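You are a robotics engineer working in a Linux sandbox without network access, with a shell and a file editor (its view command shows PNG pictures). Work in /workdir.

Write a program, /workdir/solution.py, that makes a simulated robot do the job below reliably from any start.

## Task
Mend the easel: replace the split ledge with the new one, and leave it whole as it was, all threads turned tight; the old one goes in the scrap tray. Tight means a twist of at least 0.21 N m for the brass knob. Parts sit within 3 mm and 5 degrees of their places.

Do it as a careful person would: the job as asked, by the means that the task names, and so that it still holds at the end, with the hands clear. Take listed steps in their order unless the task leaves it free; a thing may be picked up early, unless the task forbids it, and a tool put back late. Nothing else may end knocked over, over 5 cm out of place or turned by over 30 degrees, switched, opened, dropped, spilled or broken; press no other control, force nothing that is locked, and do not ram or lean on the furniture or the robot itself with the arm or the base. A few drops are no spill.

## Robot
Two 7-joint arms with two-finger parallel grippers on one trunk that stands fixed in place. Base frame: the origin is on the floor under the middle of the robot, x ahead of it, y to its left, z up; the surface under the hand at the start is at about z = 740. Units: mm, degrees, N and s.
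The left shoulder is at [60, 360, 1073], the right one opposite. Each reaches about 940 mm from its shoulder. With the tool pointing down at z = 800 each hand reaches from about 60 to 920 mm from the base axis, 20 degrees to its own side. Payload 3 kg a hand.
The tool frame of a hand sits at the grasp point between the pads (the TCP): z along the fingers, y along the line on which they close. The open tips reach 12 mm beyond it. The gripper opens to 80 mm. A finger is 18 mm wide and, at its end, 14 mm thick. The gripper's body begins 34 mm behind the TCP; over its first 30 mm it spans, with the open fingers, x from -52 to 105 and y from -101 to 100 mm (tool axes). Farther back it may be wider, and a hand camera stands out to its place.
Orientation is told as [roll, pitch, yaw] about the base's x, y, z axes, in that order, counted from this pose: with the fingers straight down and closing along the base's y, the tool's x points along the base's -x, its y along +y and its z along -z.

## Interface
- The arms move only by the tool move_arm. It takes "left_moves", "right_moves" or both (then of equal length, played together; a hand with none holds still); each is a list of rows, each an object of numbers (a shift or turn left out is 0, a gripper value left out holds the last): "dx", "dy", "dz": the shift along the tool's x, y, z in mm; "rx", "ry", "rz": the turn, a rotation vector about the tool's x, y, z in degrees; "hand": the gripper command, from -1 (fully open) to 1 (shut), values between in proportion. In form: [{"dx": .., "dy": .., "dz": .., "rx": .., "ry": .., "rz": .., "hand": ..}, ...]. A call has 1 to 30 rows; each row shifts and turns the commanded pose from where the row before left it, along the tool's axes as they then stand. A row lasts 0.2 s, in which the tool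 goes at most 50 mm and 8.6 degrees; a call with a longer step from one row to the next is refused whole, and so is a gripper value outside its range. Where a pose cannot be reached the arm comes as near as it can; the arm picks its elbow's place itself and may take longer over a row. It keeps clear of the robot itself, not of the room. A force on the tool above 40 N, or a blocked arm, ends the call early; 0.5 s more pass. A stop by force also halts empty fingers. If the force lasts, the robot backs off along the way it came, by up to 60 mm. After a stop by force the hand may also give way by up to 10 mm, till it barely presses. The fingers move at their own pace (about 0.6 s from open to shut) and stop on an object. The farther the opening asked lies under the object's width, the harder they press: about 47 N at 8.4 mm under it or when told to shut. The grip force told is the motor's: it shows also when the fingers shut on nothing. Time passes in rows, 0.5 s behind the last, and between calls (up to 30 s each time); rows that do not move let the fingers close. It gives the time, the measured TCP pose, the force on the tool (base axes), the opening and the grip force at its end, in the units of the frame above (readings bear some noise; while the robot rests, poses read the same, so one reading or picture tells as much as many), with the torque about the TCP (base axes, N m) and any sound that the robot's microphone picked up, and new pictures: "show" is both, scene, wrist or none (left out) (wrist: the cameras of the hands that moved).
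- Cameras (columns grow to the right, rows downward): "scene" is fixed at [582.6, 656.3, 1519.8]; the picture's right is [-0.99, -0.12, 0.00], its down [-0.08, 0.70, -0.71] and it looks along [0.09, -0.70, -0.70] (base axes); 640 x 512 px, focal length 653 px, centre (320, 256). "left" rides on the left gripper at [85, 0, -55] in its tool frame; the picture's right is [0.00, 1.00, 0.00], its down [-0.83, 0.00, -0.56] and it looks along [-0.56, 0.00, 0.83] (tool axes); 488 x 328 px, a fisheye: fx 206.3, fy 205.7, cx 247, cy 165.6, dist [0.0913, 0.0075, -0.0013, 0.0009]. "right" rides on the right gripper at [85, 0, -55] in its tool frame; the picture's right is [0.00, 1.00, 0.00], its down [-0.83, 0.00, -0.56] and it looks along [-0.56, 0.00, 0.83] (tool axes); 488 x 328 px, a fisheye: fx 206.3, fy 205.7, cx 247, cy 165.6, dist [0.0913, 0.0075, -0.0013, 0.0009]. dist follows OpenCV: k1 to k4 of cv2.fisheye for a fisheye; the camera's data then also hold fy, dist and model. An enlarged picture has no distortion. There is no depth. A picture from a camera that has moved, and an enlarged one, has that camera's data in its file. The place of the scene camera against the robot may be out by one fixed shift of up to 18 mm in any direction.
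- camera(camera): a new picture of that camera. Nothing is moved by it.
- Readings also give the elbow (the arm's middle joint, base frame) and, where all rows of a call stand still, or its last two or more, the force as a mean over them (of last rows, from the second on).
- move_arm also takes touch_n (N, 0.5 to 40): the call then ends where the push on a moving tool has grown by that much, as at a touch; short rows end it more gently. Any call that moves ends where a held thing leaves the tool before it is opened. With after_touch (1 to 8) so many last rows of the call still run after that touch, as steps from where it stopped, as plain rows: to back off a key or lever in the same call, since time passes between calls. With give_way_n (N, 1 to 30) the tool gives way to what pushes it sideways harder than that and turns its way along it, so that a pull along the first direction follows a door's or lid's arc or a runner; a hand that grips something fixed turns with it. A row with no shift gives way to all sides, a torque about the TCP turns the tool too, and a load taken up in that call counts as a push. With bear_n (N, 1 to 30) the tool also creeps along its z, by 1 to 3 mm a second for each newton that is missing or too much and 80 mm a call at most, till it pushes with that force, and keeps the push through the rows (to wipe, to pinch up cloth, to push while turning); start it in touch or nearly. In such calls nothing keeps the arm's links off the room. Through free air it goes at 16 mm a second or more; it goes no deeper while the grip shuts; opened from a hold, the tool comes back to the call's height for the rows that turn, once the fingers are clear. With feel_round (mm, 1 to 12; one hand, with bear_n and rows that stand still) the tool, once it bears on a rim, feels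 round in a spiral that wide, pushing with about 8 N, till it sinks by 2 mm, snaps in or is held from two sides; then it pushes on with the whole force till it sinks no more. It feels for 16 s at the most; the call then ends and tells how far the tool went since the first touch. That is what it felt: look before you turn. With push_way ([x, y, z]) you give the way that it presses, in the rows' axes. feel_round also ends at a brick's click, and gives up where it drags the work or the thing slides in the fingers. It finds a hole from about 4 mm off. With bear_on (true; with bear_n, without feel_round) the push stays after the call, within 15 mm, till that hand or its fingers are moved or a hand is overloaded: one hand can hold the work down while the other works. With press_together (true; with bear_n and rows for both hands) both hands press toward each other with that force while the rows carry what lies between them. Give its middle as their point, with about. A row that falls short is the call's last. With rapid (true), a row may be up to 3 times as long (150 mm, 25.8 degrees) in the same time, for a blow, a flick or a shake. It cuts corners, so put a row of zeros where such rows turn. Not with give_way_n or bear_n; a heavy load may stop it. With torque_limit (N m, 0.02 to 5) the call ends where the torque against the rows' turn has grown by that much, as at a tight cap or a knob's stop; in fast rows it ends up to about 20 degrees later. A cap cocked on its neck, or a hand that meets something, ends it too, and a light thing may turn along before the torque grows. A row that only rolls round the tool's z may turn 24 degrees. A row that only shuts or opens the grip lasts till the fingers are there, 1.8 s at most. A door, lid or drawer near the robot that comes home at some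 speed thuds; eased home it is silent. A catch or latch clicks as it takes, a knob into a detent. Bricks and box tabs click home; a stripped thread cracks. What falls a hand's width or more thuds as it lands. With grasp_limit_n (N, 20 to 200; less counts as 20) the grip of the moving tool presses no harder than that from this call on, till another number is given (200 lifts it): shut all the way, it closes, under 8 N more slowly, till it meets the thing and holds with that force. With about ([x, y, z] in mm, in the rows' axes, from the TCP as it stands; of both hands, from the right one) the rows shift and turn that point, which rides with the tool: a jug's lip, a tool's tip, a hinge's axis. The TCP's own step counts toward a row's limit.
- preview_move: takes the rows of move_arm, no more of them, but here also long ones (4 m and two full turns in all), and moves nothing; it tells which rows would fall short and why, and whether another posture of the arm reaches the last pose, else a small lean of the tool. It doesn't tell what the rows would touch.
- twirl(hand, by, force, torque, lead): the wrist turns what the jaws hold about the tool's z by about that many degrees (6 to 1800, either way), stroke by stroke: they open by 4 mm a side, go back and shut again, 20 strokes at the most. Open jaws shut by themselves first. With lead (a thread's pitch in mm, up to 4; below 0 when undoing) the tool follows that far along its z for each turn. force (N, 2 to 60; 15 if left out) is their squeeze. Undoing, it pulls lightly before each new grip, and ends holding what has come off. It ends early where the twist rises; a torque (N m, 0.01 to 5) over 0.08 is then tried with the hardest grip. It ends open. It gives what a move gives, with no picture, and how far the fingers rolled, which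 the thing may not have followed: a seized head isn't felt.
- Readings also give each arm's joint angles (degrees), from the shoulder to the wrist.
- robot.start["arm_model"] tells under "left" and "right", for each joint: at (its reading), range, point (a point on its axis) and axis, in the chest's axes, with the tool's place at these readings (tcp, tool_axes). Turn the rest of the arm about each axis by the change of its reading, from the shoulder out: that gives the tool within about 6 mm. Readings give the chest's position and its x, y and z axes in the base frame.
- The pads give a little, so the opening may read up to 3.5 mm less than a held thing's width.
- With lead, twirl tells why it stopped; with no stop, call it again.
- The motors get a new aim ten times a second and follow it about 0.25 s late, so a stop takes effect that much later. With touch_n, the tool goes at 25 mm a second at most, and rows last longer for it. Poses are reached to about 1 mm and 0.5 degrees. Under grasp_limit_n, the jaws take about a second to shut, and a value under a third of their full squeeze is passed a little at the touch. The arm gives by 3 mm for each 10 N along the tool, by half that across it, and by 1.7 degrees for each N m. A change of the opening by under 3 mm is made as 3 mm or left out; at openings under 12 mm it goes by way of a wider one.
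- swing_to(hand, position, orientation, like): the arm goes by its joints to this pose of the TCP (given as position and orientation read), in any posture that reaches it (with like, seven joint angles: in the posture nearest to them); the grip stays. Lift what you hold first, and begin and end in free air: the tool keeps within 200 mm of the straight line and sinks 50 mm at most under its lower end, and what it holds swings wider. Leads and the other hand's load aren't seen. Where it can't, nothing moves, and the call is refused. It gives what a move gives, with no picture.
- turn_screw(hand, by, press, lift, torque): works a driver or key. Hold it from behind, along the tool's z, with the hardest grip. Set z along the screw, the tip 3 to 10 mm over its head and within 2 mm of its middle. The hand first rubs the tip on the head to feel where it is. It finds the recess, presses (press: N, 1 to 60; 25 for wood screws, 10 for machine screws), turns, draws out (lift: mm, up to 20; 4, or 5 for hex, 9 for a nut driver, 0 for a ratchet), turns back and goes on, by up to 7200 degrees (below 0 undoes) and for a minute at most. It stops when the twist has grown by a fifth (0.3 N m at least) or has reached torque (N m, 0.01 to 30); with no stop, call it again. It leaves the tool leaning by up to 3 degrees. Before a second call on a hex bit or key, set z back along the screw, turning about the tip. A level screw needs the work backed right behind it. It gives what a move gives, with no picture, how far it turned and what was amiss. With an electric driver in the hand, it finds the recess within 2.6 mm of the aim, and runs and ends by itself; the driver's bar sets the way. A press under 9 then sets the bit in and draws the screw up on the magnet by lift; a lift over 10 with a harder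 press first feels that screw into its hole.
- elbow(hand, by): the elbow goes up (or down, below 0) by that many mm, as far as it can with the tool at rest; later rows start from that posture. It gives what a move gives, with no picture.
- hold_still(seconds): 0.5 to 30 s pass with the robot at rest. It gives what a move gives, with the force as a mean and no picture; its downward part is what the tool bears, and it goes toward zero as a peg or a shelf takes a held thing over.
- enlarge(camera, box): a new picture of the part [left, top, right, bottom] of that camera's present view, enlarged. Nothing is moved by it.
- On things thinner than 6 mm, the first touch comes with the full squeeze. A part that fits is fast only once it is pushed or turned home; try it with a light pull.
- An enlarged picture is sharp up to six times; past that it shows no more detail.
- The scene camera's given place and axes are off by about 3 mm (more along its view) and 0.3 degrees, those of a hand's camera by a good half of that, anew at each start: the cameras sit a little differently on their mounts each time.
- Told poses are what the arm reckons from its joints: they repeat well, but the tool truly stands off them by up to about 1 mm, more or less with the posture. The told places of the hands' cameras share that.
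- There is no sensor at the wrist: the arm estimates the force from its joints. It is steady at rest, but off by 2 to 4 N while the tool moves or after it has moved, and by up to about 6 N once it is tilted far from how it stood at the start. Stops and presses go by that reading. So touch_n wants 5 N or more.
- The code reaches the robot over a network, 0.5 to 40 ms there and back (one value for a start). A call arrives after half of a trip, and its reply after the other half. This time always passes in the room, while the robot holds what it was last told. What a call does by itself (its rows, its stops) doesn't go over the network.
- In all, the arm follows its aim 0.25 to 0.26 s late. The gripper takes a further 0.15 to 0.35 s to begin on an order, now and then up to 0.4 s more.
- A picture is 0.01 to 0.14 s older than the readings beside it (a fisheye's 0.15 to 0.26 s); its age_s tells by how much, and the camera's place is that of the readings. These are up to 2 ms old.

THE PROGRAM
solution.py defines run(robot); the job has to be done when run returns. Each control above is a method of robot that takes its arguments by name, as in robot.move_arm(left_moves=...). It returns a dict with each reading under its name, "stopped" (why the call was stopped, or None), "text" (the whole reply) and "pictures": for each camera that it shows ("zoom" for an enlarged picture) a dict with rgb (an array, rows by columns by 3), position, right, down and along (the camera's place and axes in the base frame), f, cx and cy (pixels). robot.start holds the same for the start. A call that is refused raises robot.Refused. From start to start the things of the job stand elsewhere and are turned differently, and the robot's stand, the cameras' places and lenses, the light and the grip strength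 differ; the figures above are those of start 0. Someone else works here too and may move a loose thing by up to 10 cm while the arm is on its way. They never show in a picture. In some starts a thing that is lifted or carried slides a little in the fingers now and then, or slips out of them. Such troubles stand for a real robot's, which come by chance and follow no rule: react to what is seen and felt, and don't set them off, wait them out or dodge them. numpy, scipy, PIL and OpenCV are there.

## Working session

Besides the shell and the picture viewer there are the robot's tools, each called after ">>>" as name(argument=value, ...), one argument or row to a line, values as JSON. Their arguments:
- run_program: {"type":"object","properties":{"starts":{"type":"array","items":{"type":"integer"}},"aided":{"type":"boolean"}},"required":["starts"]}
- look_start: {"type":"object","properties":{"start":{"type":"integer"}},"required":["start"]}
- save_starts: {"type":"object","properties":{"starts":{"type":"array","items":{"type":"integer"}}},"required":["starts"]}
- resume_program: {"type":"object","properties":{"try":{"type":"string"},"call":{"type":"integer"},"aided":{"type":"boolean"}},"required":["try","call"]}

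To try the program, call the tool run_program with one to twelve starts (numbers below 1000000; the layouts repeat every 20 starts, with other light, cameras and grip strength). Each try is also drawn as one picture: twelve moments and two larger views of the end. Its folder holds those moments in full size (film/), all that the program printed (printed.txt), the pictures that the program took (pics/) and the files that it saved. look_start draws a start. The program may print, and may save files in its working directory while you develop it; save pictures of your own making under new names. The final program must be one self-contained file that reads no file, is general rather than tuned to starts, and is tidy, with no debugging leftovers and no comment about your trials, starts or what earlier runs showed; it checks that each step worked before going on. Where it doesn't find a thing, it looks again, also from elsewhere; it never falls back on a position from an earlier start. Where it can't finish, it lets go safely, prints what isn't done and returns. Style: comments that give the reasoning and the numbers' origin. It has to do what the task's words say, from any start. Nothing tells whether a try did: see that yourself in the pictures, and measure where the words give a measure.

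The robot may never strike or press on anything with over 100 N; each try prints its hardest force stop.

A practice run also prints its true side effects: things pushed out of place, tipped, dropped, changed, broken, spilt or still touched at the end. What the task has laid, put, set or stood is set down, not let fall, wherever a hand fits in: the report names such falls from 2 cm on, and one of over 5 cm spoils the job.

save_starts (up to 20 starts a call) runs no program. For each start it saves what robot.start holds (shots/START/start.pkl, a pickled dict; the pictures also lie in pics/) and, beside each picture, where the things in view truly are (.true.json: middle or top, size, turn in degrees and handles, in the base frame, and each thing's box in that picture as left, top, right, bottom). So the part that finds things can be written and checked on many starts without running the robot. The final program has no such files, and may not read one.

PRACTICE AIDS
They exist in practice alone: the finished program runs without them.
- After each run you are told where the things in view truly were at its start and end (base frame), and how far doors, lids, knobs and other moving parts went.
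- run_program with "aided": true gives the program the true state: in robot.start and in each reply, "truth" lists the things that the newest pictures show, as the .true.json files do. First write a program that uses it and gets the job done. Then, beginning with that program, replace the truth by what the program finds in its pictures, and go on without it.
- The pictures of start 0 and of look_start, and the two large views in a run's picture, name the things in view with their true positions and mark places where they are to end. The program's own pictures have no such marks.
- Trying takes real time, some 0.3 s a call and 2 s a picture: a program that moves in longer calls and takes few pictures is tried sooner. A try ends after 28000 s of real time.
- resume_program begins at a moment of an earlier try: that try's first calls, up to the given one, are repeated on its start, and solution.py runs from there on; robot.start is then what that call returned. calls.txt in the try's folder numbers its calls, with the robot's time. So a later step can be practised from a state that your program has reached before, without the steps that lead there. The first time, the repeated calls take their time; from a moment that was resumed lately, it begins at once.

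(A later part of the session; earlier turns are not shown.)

```bash
cd /workdir; cat src/30_vision.py src/40_arm.py
```

```text
# ---------------------------------------------------------------------------
# Vision: a shape is found by laying its outline over the edges in pictures.
# ---------------------------------------------------------------------------


class View:
    """One picture with its camera, and the shapes that may stand in its way."""

    def __init__(self, picture, blockers=(), correction=np.eye(4)):
        self.frame = np.eye(4)
        axes = np.column_stack([picture[k] for k in ("right", "down", "along")])
        self.frame[:3, :3] = Rotation.from_matrix(axes).as_matrix()
        self.frame[:3, 3] = picture["position"]
        self.frame = correction @ self.frame
        self.focal = np.array([picture["f"], picture.get("fy", picture["f"])])
        self.centre = np.array([picture["cx"], picture["cy"]])
        self.dist = picture["dist"] if picture.get("model") == "fisheye" else None
        self.rgb = np.asarray(picture["rgb"])
        self.size = np.array(self.rgb.shape[1::-1])
        self.blockers = list(blockers)
        self._edges = {}

    @property
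    def eye(self):
        return self.frame[:3, 3]

    def project(self, points):
        """Pixel places, with pixel i reaching from i to i + 1."""
        local = (np.asarray(points, float) - self.eye) @ self.frame[:3, :3]
        if self.dist is None:
            return self.centre + self.focal * local[..., :2] / np.maximum(local[..., 2:], 1e-3)
        radius = np.maximum(norm(local[..., :2]), 1e-9)
        angle = np.minimum(np.arctan2(radius, local[..., 2]), 1.7)
        bent = angle * (1 + sum(k * angle ** (2 * i + 2) for i, k in enumerate(self.dist)))
        return self.centre + self.focal * local[..., :2] * (bent / radius)[..., None]

    def scale(self, point):
        """Pixels to the mm at that point."""
        return self.focal[0] / norm(np.asarray(point) - self.eye)

    def shows(self, uv, border=3):
        return ((uv > border) & (uv < self.size - border)).all(-1)

    def free(self, points):
        seen = self.shows(self.project(points))
        for shape, T, margin in self.blockers:
            back = inv(T)
            seen &= ~shape.hides(apply(back, points), apply(back, self.eye), margin)
        return seen

    @staticmethod
    def sample(image, uv):
        flat = (uv.reshape(-1, 2) - 0.5).astype(np.float32)
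        count = len(flat)
        flat = np.pad(flat, ((0, -count % 1024), (0, 0))).reshape(-1, 1024, 2)
        values = cv2.remap(image, flat, None, cv2.INTER_LINEAR, borderMode=cv2.BORDER_CONSTANT)
        return values.reshape(flat.size // 2, -1)[:count].reshape(*uv.shape[:-1], -1)

    def edges(self, blur):
        """The colour gradient's tensor (xx, xy, yy), in units of the picture's grain."""
        blur = round(max(blur, 1.0) * 2) / 2
        if blur not in self._edges:
            # Logarithms make an edge as strong in the shade as in the light. Differences of
            # colour count double: they tell materials apart, and shadows hardly have any.
            r, g, b = cv2.split(np.log(cv2.GaussianBlur(self.rgb.astype(np.float32), (0, 0), blur) + 20))
            channels = cv2.merge([(r + g + b) / 3, 1.4 * (r - g), 1.4 * (g - b)])
            dx = cv2.Sobel(channels, cv2.CV_32F, 1, 0)
            dy = cv2.Sobel(channels, cv2.CV_32F, 0, 1)
            tensor = cv2.merge([(dx * dx).sum(2), (dx * dy).sum(2), (dy * dy).sum(2)])
            self._edges[blur] = tensor / max(np.median(tensor[..., 0] + tensor[..., 2]), 1e-6)
        return self._edges[blur]

    def across(self, uv, normal, blur):
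        """Strength of the edge at uv across the normal, and that of a line crossing it."""
        xx, xy, yy = np.moveaxis(self.sample(self.edges(blur), uv), -1, 0)
        nx, ny = normal[..., 0], normal[..., 1]
        square = np.maximum(xx * nx * nx + 2 * xy * nx * ny + yy * ny * ny, 0)
        return np.sqrt(square), np.sqrt(np.maximum(xx + yy - square, 0))

    def normals(self, points, tangents):
        uv = self.project(points)
        along = self.project(points + 0.3 * tangents) - uv
        along /= np.maximum(norm(along), 1e-9)[..., None]
        return uv, along[..., ::-1] * (-1, 1)

    def outline(self, model, T, blocked=True):
        """Visible edge points of the model (shapes with their poses in it), in the base frame."""
        placed = [(shape, T @ offset) for shape, offset in model]
        points, tangents = [], []
        for shape, at in placed:
            P, D = shape.outline(apply(inv(at), self.eye))
            P, D = apply(at, P), D @ at[:3, :3].T
            # An edge that runs almost toward the camera has no direction in the picture.
            sight = P - self.eye
            seen = np.abs((sight * D).sum(1)) < 0.97 * norm(sight)
            if blocked:
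                seen &= self.free(P)
            for other, there in placed:
                if there is not at:
                    seen &= ~other.hides(apply(inv(there), P), apply(inv(there), self.eye), -0.05)
            points.append(P[seen])
            tangents.append(D[seen])
        return np.vstack(points), np.vstack(tangents)


def alone(shape):
    return [(shape, np.eye(4))]


def edge_marks(view, points, tangents, reach):
    """For each outline point, where the likeliest edge within reach (mm) crosses its normal."""
    uv, normal = view.normals(points, tangents)
    pixels = np.maximum(reach * view.focal[0] / norm(points - view.eye), 2.0)
    steps = np.linspace(-1, 1, 21)
    line = uv[:, None] + (pixels[:, None] * steps)[..., None] * normal[:, None]
    strength, crossing = view.across(line, normal[:, None], min(np.median(pixels) / 5, 2.0))
    peak = (strength[:, 1:-1] >= strength[:, :-2]) & (strength[:, 1:-1] > strength[:, 2:])
    clean = np.maximum(strength - 2 * crossing, 0)[:, 1:-1] * peak
    best = np.argmax(np.sqrt(clean) * np.exp(-steps[1:-1] ** 2), axis=1)
    row = np.arange(len(points))
    before, top, after = (strength[row, best + k] for k in range(3))
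    fraction = np.clip(0.5 * (before - after) / np.minimum(before - 2 * top + after, -1e-6), -0.5, 0.5)
    offset = pixels * (steps[best + 1] + fraction * (steps[1] - steps[0]))
    weight = np.clip((clean[row, best] - 1.5) / 5, 0, 1)
    return uv + offset[:, None] * normal, normal, weight


def refine(model, T, views, freedom, reaches=(3.0, 2.0, 1.3, 0.9, 0.9)):
    """Least-squares fit of the model's pose to the edges near its outline.

    freedom: 6 x n, the allowed motions (shift, turn) about the model's origin, in base axes.
    Returns the pose and the share of the outline that lies on an edge.
    """
    share = 0.0
    for reach in reaches:
        rows, errors, weights = [], [], []
        for view in views:
            points, tangents = view.outline(model, T)
            if len(points) == 0:
                continue
            marks, normal, weight = edge_marks(view, points, tangents, reach)
            uv = view.project(points)
            scale = view.focal[0] / norm(points - view.eye)
            slope = np.column_stack([((view.project(points + 0.1 * axis) - uv) * normal).sum(1) / 0.1
                                     for axis in np.eye(3)]) / scale[:, None]
            rows.append(np.hstack([slope, np.radians(np.cross(points - T[:3, 3], slope))]) @ freedom)
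            errors.append(((marks - uv) * normal).sum(1) / scale)
            weights.append(weight)
        if sum(map(len, errors)) < 12:
            return T, 0.0
        A, error, weight = np.vstack(rows), np.concatenate(errors), np.concatenate(weights)
        step = np.zeros(A.shape[1])
        for width in reach * np.array([1.0, 0.6, 0.4, 0.3, 0.3]):
            w = weight / (1 + ((error - A @ step) / width) ** 2) ** 2
            step = np.linalg.solve(A.T @ (A * w[:, None]) + 0.3 * np.eye(len(step)), A.T @ (w * error))
        motion = freedom @ step
        T = pose(T[:3, 3] + motion[:3], turn=motion[3:]) @ shifted(T, -T[:3, 3])
        share = float(np.mean((weight > 0.05) & (np.abs(error - A @ step) < 0.6 * reach)))
    return T, share


FREE = np.eye(6)
UPRIGHT = FREE[:, [0, 1, 2, 5]]
SLIDING = FREE[:, [0, 1, 5]]


def search(model, start, views, reach, turns, cell=2.0, keep=5):
    """The best few poses of the model within reach (mm) of the start, at any of the turns.

    Each picture is mapped onto level planes at the heights of the model's level edges. Sliding
    the model over the table then only slides its edges in those maps, which is quick to try.
    """
    bins = 16
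    corners = np.vstack([apply(start @ offset, shape.points) for shape, offset in model])
    slide = int(np.ceil(reach / cell))
    half = slide + int(norm(corners[:, :2] - start[:2, 3]).max() / cell) + 2
    ticks = cell * np.arange(-half, half + 1)
    grid = np.stack(np.meshgrid(start[0, 3] + ticks, start[1, 3] + ticks, [0.0], indexing="ij"), -1)[:, :, 0]
    maps = {}

    def edge_map(view, level):
        if (view, level) not in maps:
            plane = grid + (0, 0, level * cell)
            uv = view.project(plane)
            du, dv = view.project(plane + (1, 0, 0)) - uv, view.project(plane + (0, 1, 0)) - uv
            xx, xy, yy = np.moveaxis(view.sample(view.edges(0.4 * cell * view.scale(start[:3, 3])), uv), -1, 0)
            layers = []
            for angle in np.arange(bins) * np.pi / bins:
                tx, ty = np.moveaxis((np.cos(angle) * du + np.sin(angle) * dv).astype(np.float32), -1, 0)
                along = np.maximum((xx * tx * tx + 2 * xy * tx * ty + yy * ty * ty) / (tx * tx + ty * ty + 1e-9), 0)
                clean = np.sqrt(np.maximum(xx + yy - along, 0)) - 3 * np.sqrt(along)
                layers.append(cv2.GaussianBlur(np.sqrt(np.clip((clean - 1.5) / 10, 0, 1)), (0, 0), 0.7))
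            # Clutter has edges every way; only what stands out from that counts.
            free = view.free(plane.reshape(-1, 3)).reshape(plane.shape[:2])
            maps[view, level] = (np.array(layers) - np.mean(layers, axis=0)) * free
        return maps[view, level]

    poses = [pose(start[:3, 3], turn) @ shifted(start, -start[:3, 3]) for turn in turns]
    scores = np.zeros((len(poses), 2 * slide + 1, 2 * slide + 1), np.float32)
    for score, T in zip(scores, poses):
        count = 0
        for view in views:
            points, tangents = view.outline(model, T, blocked=False)
            level = np.flatnonzero(np.abs(tangents[:, 2]) < 0.5)
            for k in level[::max(1, len(level) // 200)]:
                i, j = np.round((points[k, :2] - start[:2, 3]) / cell).astype(int) + half - slide
                way = round(np.arctan2(tangents[k, 1], tangents[k, 0]) * bins / np.pi) % bins
                score += edge_map(view, round(points[k, 2] / cell))[way, i:i + len(score), j:j + len(score)]
                count += 1
        score /= max(count, 1)
    found = []
    for _ in range(keep):
        k, i, j = np.unravel_index(np.argmax(scores), scores.shape)
        found.append(shifted(poses[k], (cell * (i - slide), cell * (j - slide), 0)))
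        near = np.abs(wrap(np.array(turns) - turns[k])) < 12
        scores[near, max(i - 2, 0):i + 3, max(j - 2, 0):j + 3] = -1
    return found


# ---------------------------------------------------------------------------
# An arm with its camera.
# ---------------------------------------------------------------------------
DOWN = np.diag([-1.0, 1.0, -1.0, 1.0])  # the tool frame at roll = pitch = yaw = 0
TIP = 12.0  # the fingers reach this far beyond the TCP
TOUCH_N = 6.0  # just above the 2 to 4 N by which the force reading is off in motion
PASS_OVER = 22.0  # room kept when passing over things


class Setback(Exception):
    """A step went wrong in a way that another try may mend."""


def path(start, target, count, spin=0.0):
    """Poses on the straight line; spin is a turn about the vertical, which may go the long way round."""
    rest = turn_of(pose(yaw=-spin) @ target @ inv(start))
    centred = shifted(start, -start[:3, 3])
    return [pose(start[:3, 3] + t * (target - start)[:3, 3], t * spin) @ pose(turn=t * rest) @ centred
            for t in np.linspace(0, 1, count + 1)]


class Arm:
    def __init__(self, robot, name, readings):
        self.robot, self.name, self.readings = robot, name, readings
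        self.side = 1 if name == "left" else -1
        model = robot.start["arm_model"][name]
        self.shoulder = np.array(model["point"][0][:2])
        self.mid_roll = np.mean(model["range"][6])
        self.lens, self.lens_pose = View(robot.start["pictures"][name]), self.pose
        self.camera_error = np.eye(4)  # in the tool frame
        self.calibrated = False
        self.load = None

    def read(self, key):
        return np.array(self.readings[f"{self.name}_{key}"], float)

    @property
    def pose(self):
        turn = Rotation.from_euler("xyz", self.read("orientation"), degrees=True).as_rotvec(degrees=True)
        return pose(self.read("position"), turn=turn) @ DOWN

    @property
    def opening(self):
        return max(round(float(self.read("gripper_width"))), 0)

    def call(self, control, **arguments):
        """Runs a control, and tells why it stopped, if it did."""
        try:
            reply = getattr(self.robot, control)(**arguments)
        except self.robot.Refused as refusal:
            raise Setback(f"the {self.name} arm refused {control}: {refusal}")
        self.readings.update(reply)
        return reply["stopped"] or ""

    def play(self, rows, **options):
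        """Plays the rows. Tells whether they ended at a touch; any other stop is a setback."""
        stop = ""
        for first in range(0, len(rows), 30):
            stop = self.call("move_arm", **{f"{self.name}_moves": rows[first:first + 30]}, **options)
            if stop:
                break
        part = self.load
        if part and ("left the tool" in stop or self.opening < part.width - 6):
            self.load, part.place, part.pose = None, LOST, self.pose @ part.in_hand
            raise Setback(f"the {part.name} slipped out of the fingers")
        if stop and not ("touch_n" in options and "force" in stop):
            raise Setback(f"the {self.name} arm stopped: {stop}")
        return bool(stop)

    def move(self, target, spin=0.0, pace=30.0, **options):
        """Straight to the target, pace mm to the row.

        The rows start from the measured pose, so that the arm's lag doesn't add up.
        """
        start = self.pose
        turn = abs(spin) + norm(turn_of(pose(yaw=-spin) @ target @ inv(start)))
        poses = path(start, target, int(max(norm((target - start)[:3, 3]) / pace, turn / 8)) + 1, spin)
        steps = [inv(a) @ b for a, b in zip(poses, poses[1:])]
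        rows = [dict(zip(("dx", "dy", "dz", "rx", "ry", "rz"), map(float, [*T[:3, 3], *turn_of(T)]))) for T in steps]
        # A last row of rest: pictures are up to 0.26 s older than the readings.
        touched = self.play(rows + [{}], **options)
        if not touched and norm((self.pose - target)[:3, 3]) > 12:
            raise Setback(f"the {self.name} arm fell short of its aim")
        return touched

    def rise(self, by, **options):
        return self.move(shifted(self.pose, (0, 0, by)), **options)

    def feel_to(self, target, pace=2.0):
        """Goes up or down to the target unless something is in the way; returns the height left to go.

        A touch counts when it comes twice at one place, since the force reading alone can trip one.
        """
        stopped_at = None
        for _ in range(6):
            if not self.move(target, pace=pace, touch_n=TOUCH_N):
                break
            if stopped_at is not None and abs(self.pose[2, 3] - stopped_at) < 1.2:
                break
            stopped_at = self.pose[2, 3]
        return abs(self.pose[2, 3] - target[2, 3])

    def roll(self, by, pace=15.0, **options):
        count = int(np.ceil(abs(by) / pace))
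        self.play([{"rz": by / count}] * count + [{}, {}], **options)

    def set_fingers(self, opening):
        self.play([{"hand": 1 - opening / 40}])

    def spin_to(self, target):
        """The turn about the vertical that brings the last joint nearest to the middle of its range.

        With the tool down, that joint follows the hand's yaw less its bearing from the shoulder.
        """
        def twist(T):
            away = T[:2, 3] - self.shoulder
            return yaw_of(T) - np.degrees(np.arctan2(away[1], away[0]))
        joint = self.read("joint angles")[6]
        end = self.mid_roll + wrap(joint + self.side * (twist(target) - twist(self.pose)) - self.mid_roll)
        short = wrap(yaw_of(target) - yaw_of(self.pose))
        return short + 360 * round((self.side * (end - joint) - short) / 360)

    def bodies(self, T):
        """The hand, and what it holds, with the tool at T."""
        held = [(self.load.shape, T @ self.load.in_hand)] if self.load else []
        return [(hand_shape(self.opening), T)] + held

    def clear_height(self, poses, obstacles):
        """The lowest height of the TCP at which it passes over the obstacles at all these poses."""
        points = [apply(shifted(at, (0, 0, -T[2, 3])), shape.points) for T in poses for shape, at in self.bodies(T)]
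        return rise_to_clear(np.vstack(points), obstacles, PASS_OVER)

    def travel(self, target, obstacles):
        """Up, across, and down to the target, or to as near above it as leaves room."""
        def at_height(T, z):
            return shifted(T, (0, 0, z - T[2, 3]))
        start, spin = self.pose, self.spin_to(target)
        count = int(max(norm((target - start)[:2, 3]) / 20, abs(spin) / 10)) + 1
        end = max(target[2, 3], self.clear_height([target], obstacles))
        over = self.clear_height(path(start, target, count, spin), obstacles)
        if start[2, 3] < over - 2:
            self.move(at_height(start, over))
        self.move(at_height(target, max(over, end)), spin)
        if over > end + 2:
            self.move(at_height(target, end))

    def look(self, points, blockers=()):
        """An enlarged picture that takes in these points."""
        H = self.pose
        uv = np.clip(self.lens.project(apply(self.lens_pose @ inv(H), points)), 0, self.lens.size)
        middle = (uv.min(0) + uv.max(0)) / 2
        # It is sharp up to six times (a box of 82 px), and gets stretched beyond 80 degrees (290 px).
        # Its corners have to stay within the fisheye's round field.
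        half = np.clip((uv.max(0) - uv.min(0)).max() / 2 + 6, 41, 145)
        room = np.array([np.sqrt(245 ** 2 - self.lens.centre[1] ** 2), self.lens.size[1] / 2 - 2]) - half
        middle = self.lens.centre + np.clip(middle - self.lens.centre, -room, room)
        self.call("enlarge", camera=self.name, box=[int(v) for v in (*(middle - half), *(middle + half))])
        blockers = [(finger_shape(self.opening), H, 1.5)] + [(shape, T, 1.5) for shape, T in blockers]
        return View(self.readings["pictures"]["zoom"], blockers, H @ self.camera_error @ inv(H))
```

```bash
cd /workdir; cat src/50_job.py
```

```text
# ---------------------------------------------------------------------------
# The job.
# ---------------------------------------------------------------------------
ON_EASEL, LOOSE, HELD, LOST, SCRAPPED = "on the easel", "loose", "held", "lost", "in the tray"
TIGHT = 0.21  # N m, as the task says
SURE = 0.5  # share of an outline that lies on edges in a true match from close by
LIKELY = 0.22  # the same from afar, worth a closer look
TRIES = 5


class GiveUp(Exception):
    pass


class Part:
    """A part, what is believed of it, and how it is handled.

    seat: its place on the easel. grip: where the TCP takes it, the second figure toward the
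    camera's side. rest: how it lies on a level top. park: where it is best laid meanwhile,
    from the easel. turns: the turns about the vertical that leave it looking the same.
    """

    def __init__(self, name, shape, seat, grip, width, park=(-150, 200), rest=np.eye(4), turns=(0,)):
        self.name, self.shape, self.seat, self.grip, self.width = name, shape, pose(seat), grip, width
        self.park, self.rest, self.turns = park, rest, turns
        self.place, self.pose, self.in_hand = ON_EASEL, None, None

    @property
    def opening(self):
        return self.width + 18

    def tool_pose(self, at, side):
        """Each hand has its camera on its own side, where its last joint is near mid range."""
        x, y, z = self.grip
        return at @ pose((x, side * y, z), -90 * side) @ DOWN


def around(model, T, margin):
    """Points that a picture has to take in to show the model with a margin."""
    points = np.vstack([apply(T @ offset, shape.points[::5]) for shape, offset in model])
    return np.vstack([points + step for step in margin * np.vstack([np.eye(3)[:2], -np.eye(3)[:2]])])


def upright(T):
    return pose(T[:3, 3], yaw_of(T))


class Job:
    def __init__(self, robot):
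        readings = dict(robot.start)
        self.left, self.right = Arm(robot, "left", readings), Arm(robot, "right", readings)
        # Ledges are held by front lip and rib, and like the canvas 8 mm off their middle:
        # only so does the hand, with its box on one side, go down between the rods.
        self.old, self.new = (Part(name, LEDGE, (0, 0, 36), (-20, 8, 27), 30) for name in ("split ledge", "new ledge"))
        self.new.place = LOST
        self.canvas = Part("canvas", CANVAS, (-19.5, 0, 50), (0, 8, 83), 16, (-160, 0), turns=(0, 180))
        # Its 7 mm lip, 43 mm from the back edge, makes the holder lean on a table.
        self.holder = Part("canvas holder", HOLDER, (0, 0, 140), (-11, 0, 17), 48, (-130, 330),
                           pose((0, 0, 2.1), turn=(0, 9.25, 0)))
        self.crown = Part("crown bar", CROWN, (0, 0, 172), (0, 0, 13.5), 24, (-160, 160), turns=(0, 180))
        self.knobs = [Part(f"{name} knob", KNOB, (0, side * ROD_Y, 184), (0, 0, 19), 28, (x, 380))
                      for name, side, x in (("left", 1, 30), ("right", -1, -40))]
        self.parts = [self.old, self.new, self.canvas, self.holder, self.crown, *self.knobs]
        self.easel = self.tray = None
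        self.overviews, self.mat_tint = [], None

    # ----- what is known -----

    @property
    def floor(self):
        return BOARD_Z if self.easel is None else self.easel[2, 3]

    def assembly(self, without=None):
        seated = [(part.shape, part.seat) for part in self.parts if part.place == ON_EASEL and part is not without]
        return [(FOOT, np.eye(4)), (RODS, np.eye(4))] + seated

    def things(self, without=None, easel=True):
        """All that is known to stand about, as (shape, pose)."""
        found = [(part.shape, part.pose) for part in self.parts
                 if part.place in (LOOSE, SCRAPPED) and part is not without]
        if easel and self.easel is not None:
            found += [(shape, self.easel @ seat) for shape, seat in self.assembly(without)]
        return found

    def obstacles(self):
        # Anything may have been shifted meanwhile, so the board counts as covered with low parts.
        return self.things() + [(LITTER, pose((0, 0, self.floor)))]

    def go(self, arm, target):
        arm.travel(target, self.obstacles())

    def withdraw(self, arm):
        """Straight up, till the hand is above everything."""
        rise = arm.clear_height([arm.pose], self.obstacles()) - arm.pose[2, 3]
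        if rise > 2:
            arm.rise(rise, pace=20)

    def rest(self, arm):
        """Out of the other arm's way, and low, which keeps the forearm off shelves beside the table."""
        self.withdraw(arm)
        self.go(arm, self.easel @ pose((-100, 300 * arm.side, 140), -90 * arm.side) @ DOWN)

    # ----- finding things -----

    def overview(self, arm, centre, yaw, reach, blockers):
        """A picture of the board within reach of the centre, from high enough to pass over anything on it."""
        eye_line = pose((*centre, self.floor + 300), yaw - 90 * arm.side) @ DOWN
        self.go(arm, eye_line)
        return arm.look([(centre[0] + x, centre[1] + y, self.floor) for x in (-reach, reach) for y in (-reach, reach)],
                        blockers)

    def hunt(self, arm, model, start, turns, blockers, reach=130):
        """Yields poses worth a closer look: round the start, then from other sides, then farther off."""
        stations = [(0, 0, 0), (0, 0, 90), (0, 0, -90), (0, 200, 0), (0, -200, 0), (-150, 0, 0), (150, 0, 0)]
        for x, y, yaw in stations:
            centre = shifted(start, (x, y, 0))
            if not self.may_visit(arm, centre):
                continue
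            view = self.overview(arm, centre[:2, 3], yaw, reach + 70, blockers)
            fits = [refine(model, T, [view], SLIDING, (5, 3, 2, 1.5)) for T in search(model, centre, [view], reach, turns)]
            for T, share in sorted(fits, key=lambda fit: -fit[1])[:2]:
                if share > LIKELY:
                    yield T

    def may_visit(self, arm, T):
        """Within the arm's reach, and not over on the other arm's side."""
        return 230 < norm(T[:2, 3] - arm.shoulder) < 790 and T[0, 3] > 280 and T[1, 3] * arm.side > -160

    def examine(self, arm, model, guess, freedom, blockers, margin=12):
        view = arm.look(around(model, guess, margin), blockers)
        T, share = refine(model, guess, [view], freedom)
        if share < SURE + 0.15:
            near = search(model, guess, [view], margin + 4, np.arange(-8, 9, 2), cell=1.0, keep=2)
            T, share = max([(T, share)] + [refine(model, G, [view], freedom) for G in near], key=lambda fit: fit[1])
        if freedom[2].any():
            # A fit can catch on neighbouring edges a little nearer or farther.
            ray = apply(T, model[-1][1][:3, 3]) - view.eye
            T, share = max([(T, share)] + [refine(model, shifted(T, step * ray / norm(ray)), [view], freedom, (1.3, 0.9, 0.9))
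                                           for step in (-3, 3)], key=lambda fit: fit[1])
        return T, share, view

    def see_easel(self, arm, station=(-30, 0, 265), yaw=0):
        """Finds the easel afresh, which is loose and may have shifted, with the TCP at the station."""
        def guesses():
            yield self.easel
            yield from self.hunt(arm, self.assembly(), self.easel, np.arange(-40, 41, 4), self.things(easel=False))
        for guess in guesses():
            self.easel = guess
            self.go(arm, guess @ pose(station, yaw - 90 * arm.side) @ DOWN)
            held = arm.bodies(arm.pose)[1:]
            T, share, view = self.examine(arm, self.assembly(), guess, SLIDING if arm.calibrated else UPRIGHT,
                                          self.things(easel=False) + held)
            if share > SURE - 0.1:
                self.easel = T
                return view
        raise GiveUp("the easel wasn't found")

    def survey(self):
        """Finds the easel roughly, gets the right arm out of the way and calibrates the left camera."""
        arm = self.left
        model, start = self.assembly(), pose((600, 10, BOARD_Z))  # the middle of where both arms reach
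        views = [View(arm.robot.start["pictures"][name]) for name in ("left", "right")]
        for station in ((600, 160), (480, 160), (720, 160), None):
            fits = [refine(model, T, views, SLIDING, (6, 4, 3))
                    for T in search(model, start, views, 220, np.arange(-40, 41, 5), cell=3)]
            self.easel, share = max(fits, key=lambda fit: fit[1])
            if share > LIKELY or station is None:
                break
            views = [self.overview(arm, station, 0, 300, ())]
        self.right.rise(1020 - self.right.pose[2, 3])
        self.rest(self.right)
        self.calibrate(arm)
        self.feel_height(arm)
        self.map_mat(arm)
        self.new.pose = shifted(self.easel, (30, 190, 0))  # the free part of the board, where the search begins
        self.find(arm, self.new)

    def calibrate(self, arm):
        """Finds how the camera truly sits on the hand, from the easel as seen at three rolls of the hand.

        The camera's error turns with the hand and the easel's doesn't, so least squares parts them.
        """
        self.see_easel(arm, (0, 0, 270))
        top = self.easel @ pose((0, 0, 170))
        rows, seen = [], []
        for yaw in (0, 90, -90):
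            self.go(arm, self.easel @ pose((0, 0, 270), yaw - 90 * arm.side) @ DOWN)
            T, share, _ = self.examine(arm, self.assembly(), self.easel, FREE, self.things(easel=False))
            if share < SURE - 0.1:
                raise Setback("the easel didn't show well enough to calibrate the camera")
            R, lever = arm.pose[:3, :3], (top - arm.pose)[:3, 3]
            swing = np.radians(np.cross(R.T, lever).T)
            rows.append(np.hstack([np.eye(6), -np.block([[R, swing], [0 * R, R]])]))
            seen.append([*(apply(T, (0, 0, 170)) - top[:3, 3]), *turn_of(T @ inv(top))])
        weight = np.tile([1 / 0.2] * 3 + [1 / 0.15] * 3, len(rows))  # a fit is good to 0.2 mm and 0.15 degrees
        prior = np.diag([0.01] * 6 + [1 / 2] * 3 + [1 / 0.2] * 3)  # the camera to 2 mm and 0.2 degrees
        error = np.linalg.lstsq(np.vstack([np.vstack(rows) * weight[:, None], prior]),
                                np.r_[np.ravel(seen) * weight, np.zeros(12)], rcond=None)[0]
        arm.camera_error = pose(error[6:9], turn=error[9:]) @ arm.camera_error
        self.easel = pose(self.easel[:3, 3] + error[:3], yaw_of(self.easel) + error[5])

    def feel_height(self, arm):
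        """Rolling tells nothing of the camera's place along the tool; a touch on the crown bar does."""
        top = self.easel @ self.crown.seat @ pose((0, 0, CROWN.high[2] + TIP), -90) @ DOWN
        arm.set_fingers(4)
        self.go(arm, top)
        arm.move(shifted(top, (0, 0, 10)))
        arm.feel_to(shifted(top, (0, 0, -9)))
        too_high = top[2, 3] - arm.pose[2, 3]
        self.withdraw(arm)
        if abs(too_high) > 6:
            raise Setback("the crown bar wasn't felt where it was seen")
        arm.camera_error = pose((0, 0, too_high)) @ arm.camera_error
        self.easel = shifted(self.easel, (0, 0, -too_high))
        arm.calibrated = True
        arm.set_fingers(80)

    def map_mat(self, arm):
        """Pictures that tell where the mat lies bare. Its colour is taken from round the easel's foot."""
        for y in (130, 330):
            self.overviews.append(self.overview(arm, apply(self.easel, (-80, y, 0))[:2], 0, 220, self.things()))
        ring = np.array([(x, y, 0) for x in range(-100, 90, 5) for y in range(-100, 115, 5)
                         if max(abs(x + 5) - 55, abs(y) - 85) > 15])
        self.mat_tint = np.nanmedian(self.tints(apply(self.easel, ring)), axis=0)

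    def tints(self, points):
        """Colour without brightness at points of the board; not a number where no overview shows them."""
        tints = np.full((len(points), 2), np.nan)
        for view in self.overviews:
            seen = view.free(points)
            r, g, b = np.log(view.sample(cv2.blur(view.rgb, (3, 3)), view.project(points)) + 20.0).T
            tints[seen] = np.c_[r - g, g - b][seen]
        return tints

    def find(self, arm, part):
        """Looks at the part from close above its grip; where it isn't there, hunts for it."""
        if part.place == ON_EASEL:
            self.see_easel(arm, apply(part.seat, part.grip) * (1, 1, 0) + (0, 0, 255))
            part.pose = self.easel @ part.seat
            return
        model, others = alone(part.shape), self.things(part)
        lying = pose((*part.pose[:2, 3], self.floor), yaw_of(part.pose)) @ part.rest
        turns = [0] if part.shape is KNOB else np.arange(-180, 180, 4) / len(part.turns)

        def guesses():
            if part.place == LOOSE:
                yield part.pose
            yield from self.hunt(arm, model, lying, turns, others)
        for guess in guesses():
            self.go(arm, shifted(part.tool_pose(upright(guess), arm.side), (0, 0, 70)))
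            T, share, _ = self.examine(arm, model, guess, SLIDING[:, :2] if part.shape is KNOB else FREE, others)
            if share > SURE:
                part.place, part.pose = LOOSE, T
                return
        raise GiveUp(f"the {part.name} wasn't found")

    def see_load(self, arm):
        """Measures how the part sits in the fingers, where it may have slid."""
        part, H = arm.load, arm.pose
        model = alone(part.shape)
        view = arm.look(around(model, H @ part.in_hand, 6))
        freedom = FREE[:, :3] if part.shape is KNOB else FREE
        T, share = refine(model, H @ part.in_hand, [view], freedom)
        if share < SURE + 0.15:
            slides = [pose((x, 0, z), turn=(0, tip, 0)) for x in (-6, 0, 6) for z in (-4, 0, 5) for tip in (-6, 0, 6)]
            T, share = max((refine(model, H @ slide @ part.in_hand, [view], freedom) for slide in slides),
                           key=lambda fit: fit[1])
        if share > SURE:
            part.in_hand = inv(H) @ T
        return share > SURE

    # ----- taking and laying down -----

    def reach_round(self, arm, part):
        """Brings the open fingers round the part, and makes sure by a last look that it is still there."""
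        arm.set_fingers(part.opening)
        self.find(arm, part)
        others = self.things(part)
        target = part.tool_pose(part.pose, arm.side)
        if gap(arm.bodies(target), others) < 2:
            raise GiveUp(f"the hand has no room at the {part.name}")
        self.go(arm, target)
        arm.feel_to(shifted(target, (0, 0, 8)), pace=5)
        if arm.feel_to(target) > 2.5:
            raise Setback(f"something was in the way to the {part.name}")
        self.centre_on(arm, part)

    def centre_on(self, arm, part):
        freedom = FREE[:, :3] if part.shape is KNOB else UPRIGHT
        T, share, _ = self.examine(arm, alone(part.shape), part.pose, freedom, self.things(part), 6)
        if share < SURE or norm((T - part.pose)[:3, 3]) > 5:
            raise Setback(f"the {part.name} was no longer where it had been seen")
        part.pose = pose(T[:3, 3], yaw_of(arm.pose) + 90 * arm.side) if part.shape is KNOB else T
        target = part.tool_pose(part.pose, arm.side)
        if norm((target - arm.pose)[:3, 3]) > 0.7:
            arm.move(target, pace=2, touch_n=TOUCH_N)

    def clasp(self, arm, part):
        arm.set_fingers(0)
        if not -4.5 < arm.opening - part.width < 2:
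            arm.set_fingers(part.opening)
            raise Setback(f"the fingers didn't close on the {part.name} as they should")

    def lift(self, arm, part):
        """Lifts what the fingers have closed on, clear of the rods if it is on them."""
        seated = part.place == ON_EASEL
        part.in_hand = inv(arm.pose) @ part.pose
        part.in_hand[1, 3] -= apply(part.in_hand, part.grip * np.array((1, arm.side, 1)))[1]  # the fingers centre it
        arm.load, part.place = part, HELD
        if seated:
            self.draw_off(arm)
        self.withdraw(arm)

    def draw_off(self, arm):
        """Straight up along the rods. A part that binds would lift the easel, so it is eased sideways then."""
        part = arm.load
        bottom = apply(arm.pose @ part.in_hand, part.shape.points)[:, 2].min()
        rise = self.floor + STUD_TOP + 6 - bottom
        target = shifted(arm.pose, (0, 0, max(rise, 1)))
        for ease in ((0, 0), (1, 0), (-1, 0), (0, 1), (0, -1)):
            if arm.feel_to(shifted(target, (*ease, 0)), pace=5) < 3:
                return
        raise GiveUp(f"the {part.name} binds on the rods")

    def pick(self, arm, part):
        if arm.load is not part:
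            self.reach_round(arm, part)
            self.clasp(arm, part)
            self.lift(arm, part)

    def free_spot(self, arm, part):
        """The bare piece of mat nearest to the part's own where the hand fits, now and at the later steps."""
        others = self.things(part)
        later = [(hand_shape(48), self.new.tool_pose(self.easel @ self.new.seat, side)) for side in (1, -1)]
        later += [(hand_shape(other.opening), other.tool_pose(other.pose, 1))
                  for other in self.parts if other.place == LOOSE and other is not part]
        low, high = part.shape.low - 6, part.shape.high + 6
        patch = np.array([(x, y, 0) for x in np.linspace(low[0], high[0], 5) for y in np.linspace(low[1], high[1], 9)])
        spots = [(x, y, yaw) for x in range(-220, 110, 10) for y in range(-100, 420, 10) for yaw in (0, -90)]
        spots.sort(key=lambda spot: norm(np.subtract(spot[:2], part.park)) + abs(spot[2]))
        for x, y, yaw in spots:
            spot = self.easel @ pose((x, y, 0), yaw)
            T = spot @ part.rest
            tool = part.tool_pose(T, arm.side)
            if (self.may_visit(arm, tool) and np.mean(norm(self.tints(apply(spot, patch)) - self.mat_tint) < 0.15) > 0.95
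                    and gap([(part.shape, T)], others + later) > 15
                    and gap([(hand_shape(part.opening), tool)], others) > 10):
                yield T

    def set_down(self, arm, T, place):
        """Lowers the held part till it is felt to rest at T, and lets go."""
        part = arm.load
        self.go(arm, T @ inv(part.in_hand))
        self.see_load(arm)
        target = T @ inv(part.in_hand)
        arm.feel_to(shifted(target, (0, 0, 8)), pace=5)
        arm.feel_to(shifted(target, (0, 0, -8)))
        if arm.pose[2, 3] - target[2, 3] > 6:
            self.withdraw(arm)
            return False
        self.let_go(arm, place)
        return True

    def let_go(self, arm, place):
        part = arm.load
        arm.load, part.place, part.pose = None, place, arm.pose @ part.in_hand
        arm.set_fingers(part.opening)
        self.withdraw(arm)

    def park(self, arm):
        part, tried = arm.load, []
        for T in self.free_spot(arm, part):
            if all(norm((T - other)[:2, 3]) > 60 for other in tried):
                if self.set_down(arm, T, LOOSE):
                    return
                tried.append(T)
        raise GiveUp(f"there is no room to lay down the {part.name}")

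    # ----- the steps -----

    def take_off(self, part):
        arm = self.left
        if part.place == ON_EASEL and part.shape is KNOB:
            self.unscrew(arm, part)
        if part.place == LOST:
            self.find(arm, part)
        if part.place != LOOSE:
            self.pick(arm, part)
            self.park(arm)

    def unscrew(self, arm, knob):
        self.reach_round(arm, knob)
        self.clasp(arm, knob)
        arm.roll(-120)  # it takes the hardest grip to break it loose; the rest goes with a light one
        for _ in range(5):  # about six turns hold it
            if "come off" in arm.call("twirl", hand=arm.name, by=-900, force=20, lead=-PITCH):
                self.clasp(arm, knob)
                knob.pose = arm.pose @ inv(knob.tool_pose(np.eye(4), arm.side))
                self.lift(arm, knob)
                return
            knob.pose = upright(arm.pose @ inv(knob.tool_pose(np.eye(4), arm.side)))
            self.centre_on(arm, knob)
        raise Setback(f"the {knob.name} didn't come off")

    def scrap(self, part):
        arm = self.right
        if arm.load is None:
            self.rest(self.left)
            self.find_tray(arm)
            self.calibrate(arm)
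            self.pick(arm, part)
        self.go(arm, shifted(part.tool_pose(self.tray, arm.side), (0, 0, 200)))
        if not self.set_down(arm, self.tray @ pose((-LEDGE.middle[0], 0, 4)), SCRAPPED):
            raise Setback(f"the {part.name} met something above the tray's floor")
        self.rest(arm)

    def find_tray(self, arm):
        start = pose(apply(self.easel, (-100, -220, 0)), yaw_of(self.easel))
        view = arm.look(around(alone(TRAY), start, 60))
        fits = [refine(alone(TRAY), T, [view], SLIDING, (5, 3, 2, 2)) for T in search(alone(TRAY), start, [view], 100, np.arange(-90, 90, 4))]
        self.tray, share = max(fits, key=lambda fit: fit[1])

    def sight_rods(self, view):
        """The parts have play on the rods, so the last word on where to aim comes from the rods alone."""
        view.blockers += [(shape, self.easel @ seat, 1.0) for shape, seat in self.assembly()[2:]]
        T, share = refine(alone(RODS), self.easel, [view], SLIDING, (1.3, 0.9, 0.7))
        if share > SURE - 0.2 and norm((T - self.easel)[:3, 3]) < 1.5:
            self.easel = T

    def line_up(self, arm, part):
        """Measures easel and held part in the same camera, and returns the tool's pose at the seat."""
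        self.pick(arm, part)
        bottom = STUD_TOP + PASS_OVER + part.grip[2] - part.shape.low[2]
        station = (0, part.seat[1, 3], bottom) if part.shape is KNOB else (-80, 0, bottom)  # beside what would hide the rods
        self.sight_rods(self.see_easel(arm, station))
        measured = self.see_load(arm)
        target = self.easel @ part.seat @ inv(part.in_hand)
        if not measured or gap([(hand_shape(part.opening), target)], self.things()) < 1.5:
            self.park(arm)
            raise Setback(f"the {part.name} sat badly in the fingers")
        return target

    def put_on(self, part):
        arm = self.left
        target = self.line_up(arm, part)
        self.go(arm, target)
        if part is self.canvas:
            # Near the groove's back it carries the holder, whose weight lies far back, without tipping it.
            target = shifted(target, self.easel[:3, 0] * 1.0)
            levels = [(12, 5)]
        else:
            # Slowly where it first meets the studs and the rods.
            levels = [(z - part.seat[2, 3], pace) for z, pace in ((STUD_TOP + 5, 5), (166, 2), (part.seat[2, 3] + 6, 5))]
        for height, pace in levels:
            if height > 0 and arm.feel_to(shifted(target, (0, 0, height)), pace) > 2:
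                break
        arm.feel_to(shifted(target, (0, 0, -5)))
        short = arm.pose[2, 3] - target[2, 3]
        if short > 2:
            self.draw_off(arm)
            raise Setback(f"the {part.name} stopped {short:.0f} mm above its seat")
        self.let_go(arm, ON_EASEL)

    def screw_on(self, knob):
        arm = self.left
        if knob.place != ON_EASEL:
            target = self.line_up(arm, knob)
            arm.move(shifted(target, (0, 0, 14)), pace=5)
            arm.feel_to(shifted(target, (0, 0, 1)), pace=1.5)
            # Its thread takes about 6 mm above the seat; 9 mm above, it stands on the stud's tip.
            if arm.pose[2, 3] - target[2, 3] > 7.7:
                self.withdraw(arm)
                raise Setback(f"the {knob.name} missed its stud")
            arm.roll(180, bear_n=5)
            arm.load, knob.place = None, ON_EASEL
        else:
            self.reach_round(arm, knob)
        for _ in range(5):
            stop = arm.call("twirl", hand=arm.name, by=900, force=20, lead=PITCH, torque=0.25)
            knob.pose = upright(arm.pose @ inv(knob.tool_pose(np.eye(4), arm.side)))
            self.centre_on(arm, knob)
            if stop and (inv(self.easel @ knob.seat) @ knob.pose)[2, 3] < 1.2:
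                self.tighten(arm, knob)
                self.withdraw(arm)
                return
        raise Setback(f"the {knob.name} didn't run down its thread")

    def tighten(self, arm, knob):
        """Turns with the hardest grip till the pads slip, which spares the thread, and measures the twist."""
        for _ in range(4):
            self.withdraw(arm)
            start = knob.tool_pose(pose(knob.pose[:3, 3], yaw_of(self.easel) + 75), arm.side)
            self.go(arm, start)
            arm.feel_to(start)
            self.centre_on(arm, knob)
            idle = []
            for _ in range(3):
                arm.roll(3)
                idle.append(arm.read("wrist_torque")[2])
            self.clasp(arm, knob)
            arm.roll(60, pace=8)
            twists = []
            for _ in range(10):
                arm.roll(7)
                twists.append(arm.read("wrist_torque")[2] - np.mean(idle))
            arm.set_fingers(knob.opening)
            # The pads ride over the head's corners, and the knob keeps the twist of the peaks.
            knob.twist = np.percentile(twists, 70)
            if knob.twist > TIGHT + 0.06:
                return
        if knob.twist < TIGHT:
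            raise Setback(f"the {knob.name} took only {knob.twist:.2f} N m")

    def persist(self, step, *parts):
        for _ in range(TRIES):
            try:
                return step(*parts)
            except Setback as setback:
                print(f"Trying again: {setback}.")
                last = setback
                for arm in (self.left, self.right):
                    self.withdraw(arm)
        raise GiveUp(last)

    def do(self):
        self.persist(self.survey)
        for part in (*self.knobs, self.crown, self.holder, self.canvas):
            self.persist(self.take_off, part)
        self.persist(self.scrap, self.old)
        for part in (self.new, self.canvas, self.holder, self.crown):
            self.persist(self.put_on, part)
        for knob in self.knobs:
            self.persist(self.screw_on, knob)
        self.rest(self.left)


def run(robot):
    job = Job(robot)
    try:
        job.do()
    except (GiveUp, Setback) as reason:
        print(f"Not finished: {reason}.")
```

```bash
cd /workdir; cat dev/tail.py dev/build.sh dev/l.py dev/f.py dev/only_survey.py; ls dev runs; ls runs/014_start8 | head -30
```

```text
# ===== development logging =====
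import time as _time, sys as _sys, pickle as _pickle, traceback as _tb
np.set_printoptions(precision=2, suppress=True, linewidth=200)
_log = open('log.txt', 'w'); _S = dict(n=0, t=0, pic=0, fits=[], truth=None)
def _L(*a): print(*a, file=_log, flush=True)
def _show(T): return f"{T[:3,3]} {turn_of(T)}"
def _who(): return '/'.join(f.name for f in _tb.extract_stack()[:-2] if f.name not in ('run','do','persist','_run0','<module>','<listcomp>','<genexpr>','play','call','_call','_wrapped') and 'solution' in f.filename)
_call0 = Arm.call
def _call(self, control, **kw):
    _S['n'] += 1
    stop = _call0(self, control, **kw)
    r = self.readings
    if control == 'enlarge':
        _L(f"#{_S['n']} look {self.name} {kw['box']} {_who()}")
    else:
        o = {k: v for k, v in kw.items() if not k.endswith('_moves') and k != 'hand'}
        ex = [l for l in r['text'].split('\n') if not l.startswith(('left','right','chest','time','stop','hardest'))]
        _L(f"#{_S['n']} {r['time']:.0f}s {self.name[0]} {_who()} {o or ''} {self.read('position')} {self.read('orientation')} F{self.read('ft_force')} Tz {self.read('wrist_torque')[2]} w{self.read('gripper_width')} g{self.read('grip_force')} q7 {self.read('joint angles')[6]:.0f}", ('STOP ' + stop[:110]) if stop else '', ex or '')
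    return stop
Arm.call = _call
_names = {id(v): k for k, v in list(globals().items()) if isinstance(v, Shape)}
def _name(model): return 'EASEL' if len(model) > 1 else _names.get(id(model[0][0]), '?')
_refine0 = refine
def refine(model, T, views, freedom, *a):
    out = _refine0(model, T, views, freedom, *a)
    v = views[0]
    if not hasattr(v, 'n'):
        v.n = _S['n']; cv2.imwrite(f'v{v.n:04d}.png', v.rgb[..., ::-1])
    _S['fits'].append(dict(n=v.n, model=[(_names.get(id(s)), o) for s, o in model], T0=T, T=out[0], share=out[1], frame=v.frame, focal=v.focal, centre=v.centre,
                           blockers=[(_names.get(id(s)) or s.boxes, B, m) for s, B, m in v.blockers], freedom=freedom))
    _L(f"      fit v{v.n} {_name(model)} {_show(out[0])} share {out[1]:.2f} moved {(out[0]-T)[:3,3]}")
    return out
def _wrap(name):
    f = getattr(Job, name)
    def _wrapped(self, *a, **k):
        _L('==', name, *[getattr(x, 'name', '') for x in a])
        try: return f(self, *a, **k)
        except Exception as e: _L('!!', name, repr(e)); raise
        finally:
            if name in ('calibrate', 'feel_height'): _L('   camera', _show(a[0].camera_error), 'easel', _show(self.easel))
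            if name == 'see_load' and a[0].load: _L('   in hand', _show(a[0].load.in_hand @ a[0].load.tool_pose(np.eye(4), a[0].side)))
            if name == 'tighten': _L('   twist', getattr(a[1], 'twist', None)); print('twist', round(getattr(a[1], 'twist', 0), 2))
    setattr(Job, name, _wrapped)
for _n in ('survey', 'calibrate', 'feel_height', 'take_off', 'scrap', 'put_on', 'screw_on', 'tighten', 'see_load', 'park'): _wrap(_n)
_run0 = run
def run(robot):
    t0 = _time.time()
    try: _run0(robot)
    finally:
        _pickle.dump(_S['fits'], open('fits.pkl', 'wb')); print('real', round(_time.time() - t0), 'cpu', round(_time.process_time()), 'calls', _S['n'])
#!/bin/bash
cd /workdir
if [ "$1" = final ]; then cat src/*.py > solution.py; else cat src/*.py dev/tail.py $2 > solution.py; fi
python3 -m py_compile solution.py && wc -l solution.py
import sys,re
# usage: l.py run from to : log lines, only the best fit of each view and model
L=open(f'/workdir/runs/{sys.argv[1]}/log.txt').read().split('\n'); a=int(sys.argv[2]) if len(sys.argv)>2 else 0; b=int(sys.argv[3]) if len(sys.argv)>3 else 1e9
n=0;buf={}
def flush():
    for k,(s,l,c) in buf.items(): print(re.sub(r'\s+',' ',l).replace('[ ','[').replace(' ]',']').join(['    ','']),f'({c})')
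    buf.clear()
for l in L:
    m=re.match(r'#(\d+)',l)
    if m: n=int(m[1])
    if not a<=n<=b: continue
    m=re.match(r'\s+fit (v\d+ \S+) .* share (\S+)',l)
    if m:
        s,l0,c=buf.get(m[1],(-1,'',0)); buf[m[1]]=(float(m[2]),l,c+1) if float(m[2])>s else (s,l0,c+1); continue
    flush()
    if ' look ' in l: continue
    l=re.sub(r'(?<=[lr] )(\S+/)(\S+/\S+/\S+)',r'\2',l); l=re.sub(r'\s+',' ',l).replace('[ ','[').replace(' ]',']').replace("{'touch_n': 6.0}","T").replace('stopped in ','').replace(' (left hand)','').replace('the force on the tool changed by as much as was asked','touch')
    print(l[:190])
flush()
# usage: f.py run cols n [n ...]   draws the best fit per model on those views
from v import *
import pickle
def views(run):
    d='/workdir/runs/'+run; fits=pickle.load(open(d+'/fits.pkl','rb')); return d,fits
def mkview(d,f):
    p=dict(right=f['frame'][:3,0],down=f['frame'][:3,1],along=f['frame'][:3,2],position=f['frame'][:3,3],f=f['focal'][0],cx=f['centre'][0],cy=f['centre'][1],rgb=np.array(Image.open(f"{d}/v{f['n']:04d}.png").convert('RGB')))
    return View(p,[(globals()[s] if isinstance(s,str) else Shape(boxes=s.reshape(-1,6),spacing=50.),B,m) for s,B,m in f['blockers']])
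def mkmodel(f): return [(globals()[s],o) for s,o in f['model']]
if __name__=='__main__':
    ims=[];cols=int(sys.argv[1]);k=float(os.environ.get('K',1.3))
    for a in sys.argv[2:]:
        if not a.isdigit(): d,fits=views(a); continue
        fs=[f for f in fits if f['n']==int(a)]; best={}
        for f in fs:
            key=tuple(s for s,_ in f['model'])
            if key not in best or f['share']>best[key]['share']: best[key]=f
        v=mkview(d,fs[0]); im=draw(v,[(mkmodel(f),f['T']) for f in best.values()] if not os.environ.get('RAW') else [],k)
        cv2.putText(im,a+' '+' '.join(f"{f['share']:.2f}" for f in best.values()),(5,20),0,.6,(255,255,0),2); ims.append(im)
    sheet(ims,cols)
Job.do = lambda self: (self.survey(), [print(p.name, next(self.free_spot(self.left, p))[:2,3]-self.easel[:2,3]) for p in self.parts[2:]], print(_show(self.easel), _show(self.new.pose @ pose((-11,0,11)))))
dev:
build.sh
e1.py
e2.py
e3.py
e4.py
e5.py
e6.py
e7.py
e8.py
e9.py
f.py
fk.py
l.py
lib0.py
m.png
m.py
only_survey.py
scenes0.png
scenes12.png
scenes18.png
scenes6.png
t1.py
t2.py
t3.py
t4.py
t5.py
t6.py
t7.py
tail.py
tri.py
v.py

runs:
002_start1
003_start1
004_start1
005_start1
005_start8
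006_start1
007_start1
008_start8
009_start8
010_start8
011_start8
012_start8
013_start14
013_start4
013_start5
014_start14
014_start4
014_start5
014_start8
calls.txt
film
film.png
fits.pkl
log.txt
pics
printed.txt
solution.py
v0000.png
v0004.png
v0006.png
v0008.png
v0010.png
v0025.png
v0027.png
v0031.png
v0035.png
v0039.png
v0042.png
v0050.png
v0059.png
v0063.png
v0068.png
v0071.png
v0079.png
v0088.png
v0092.png
v0099.png
v0108.png
v0112.png
```

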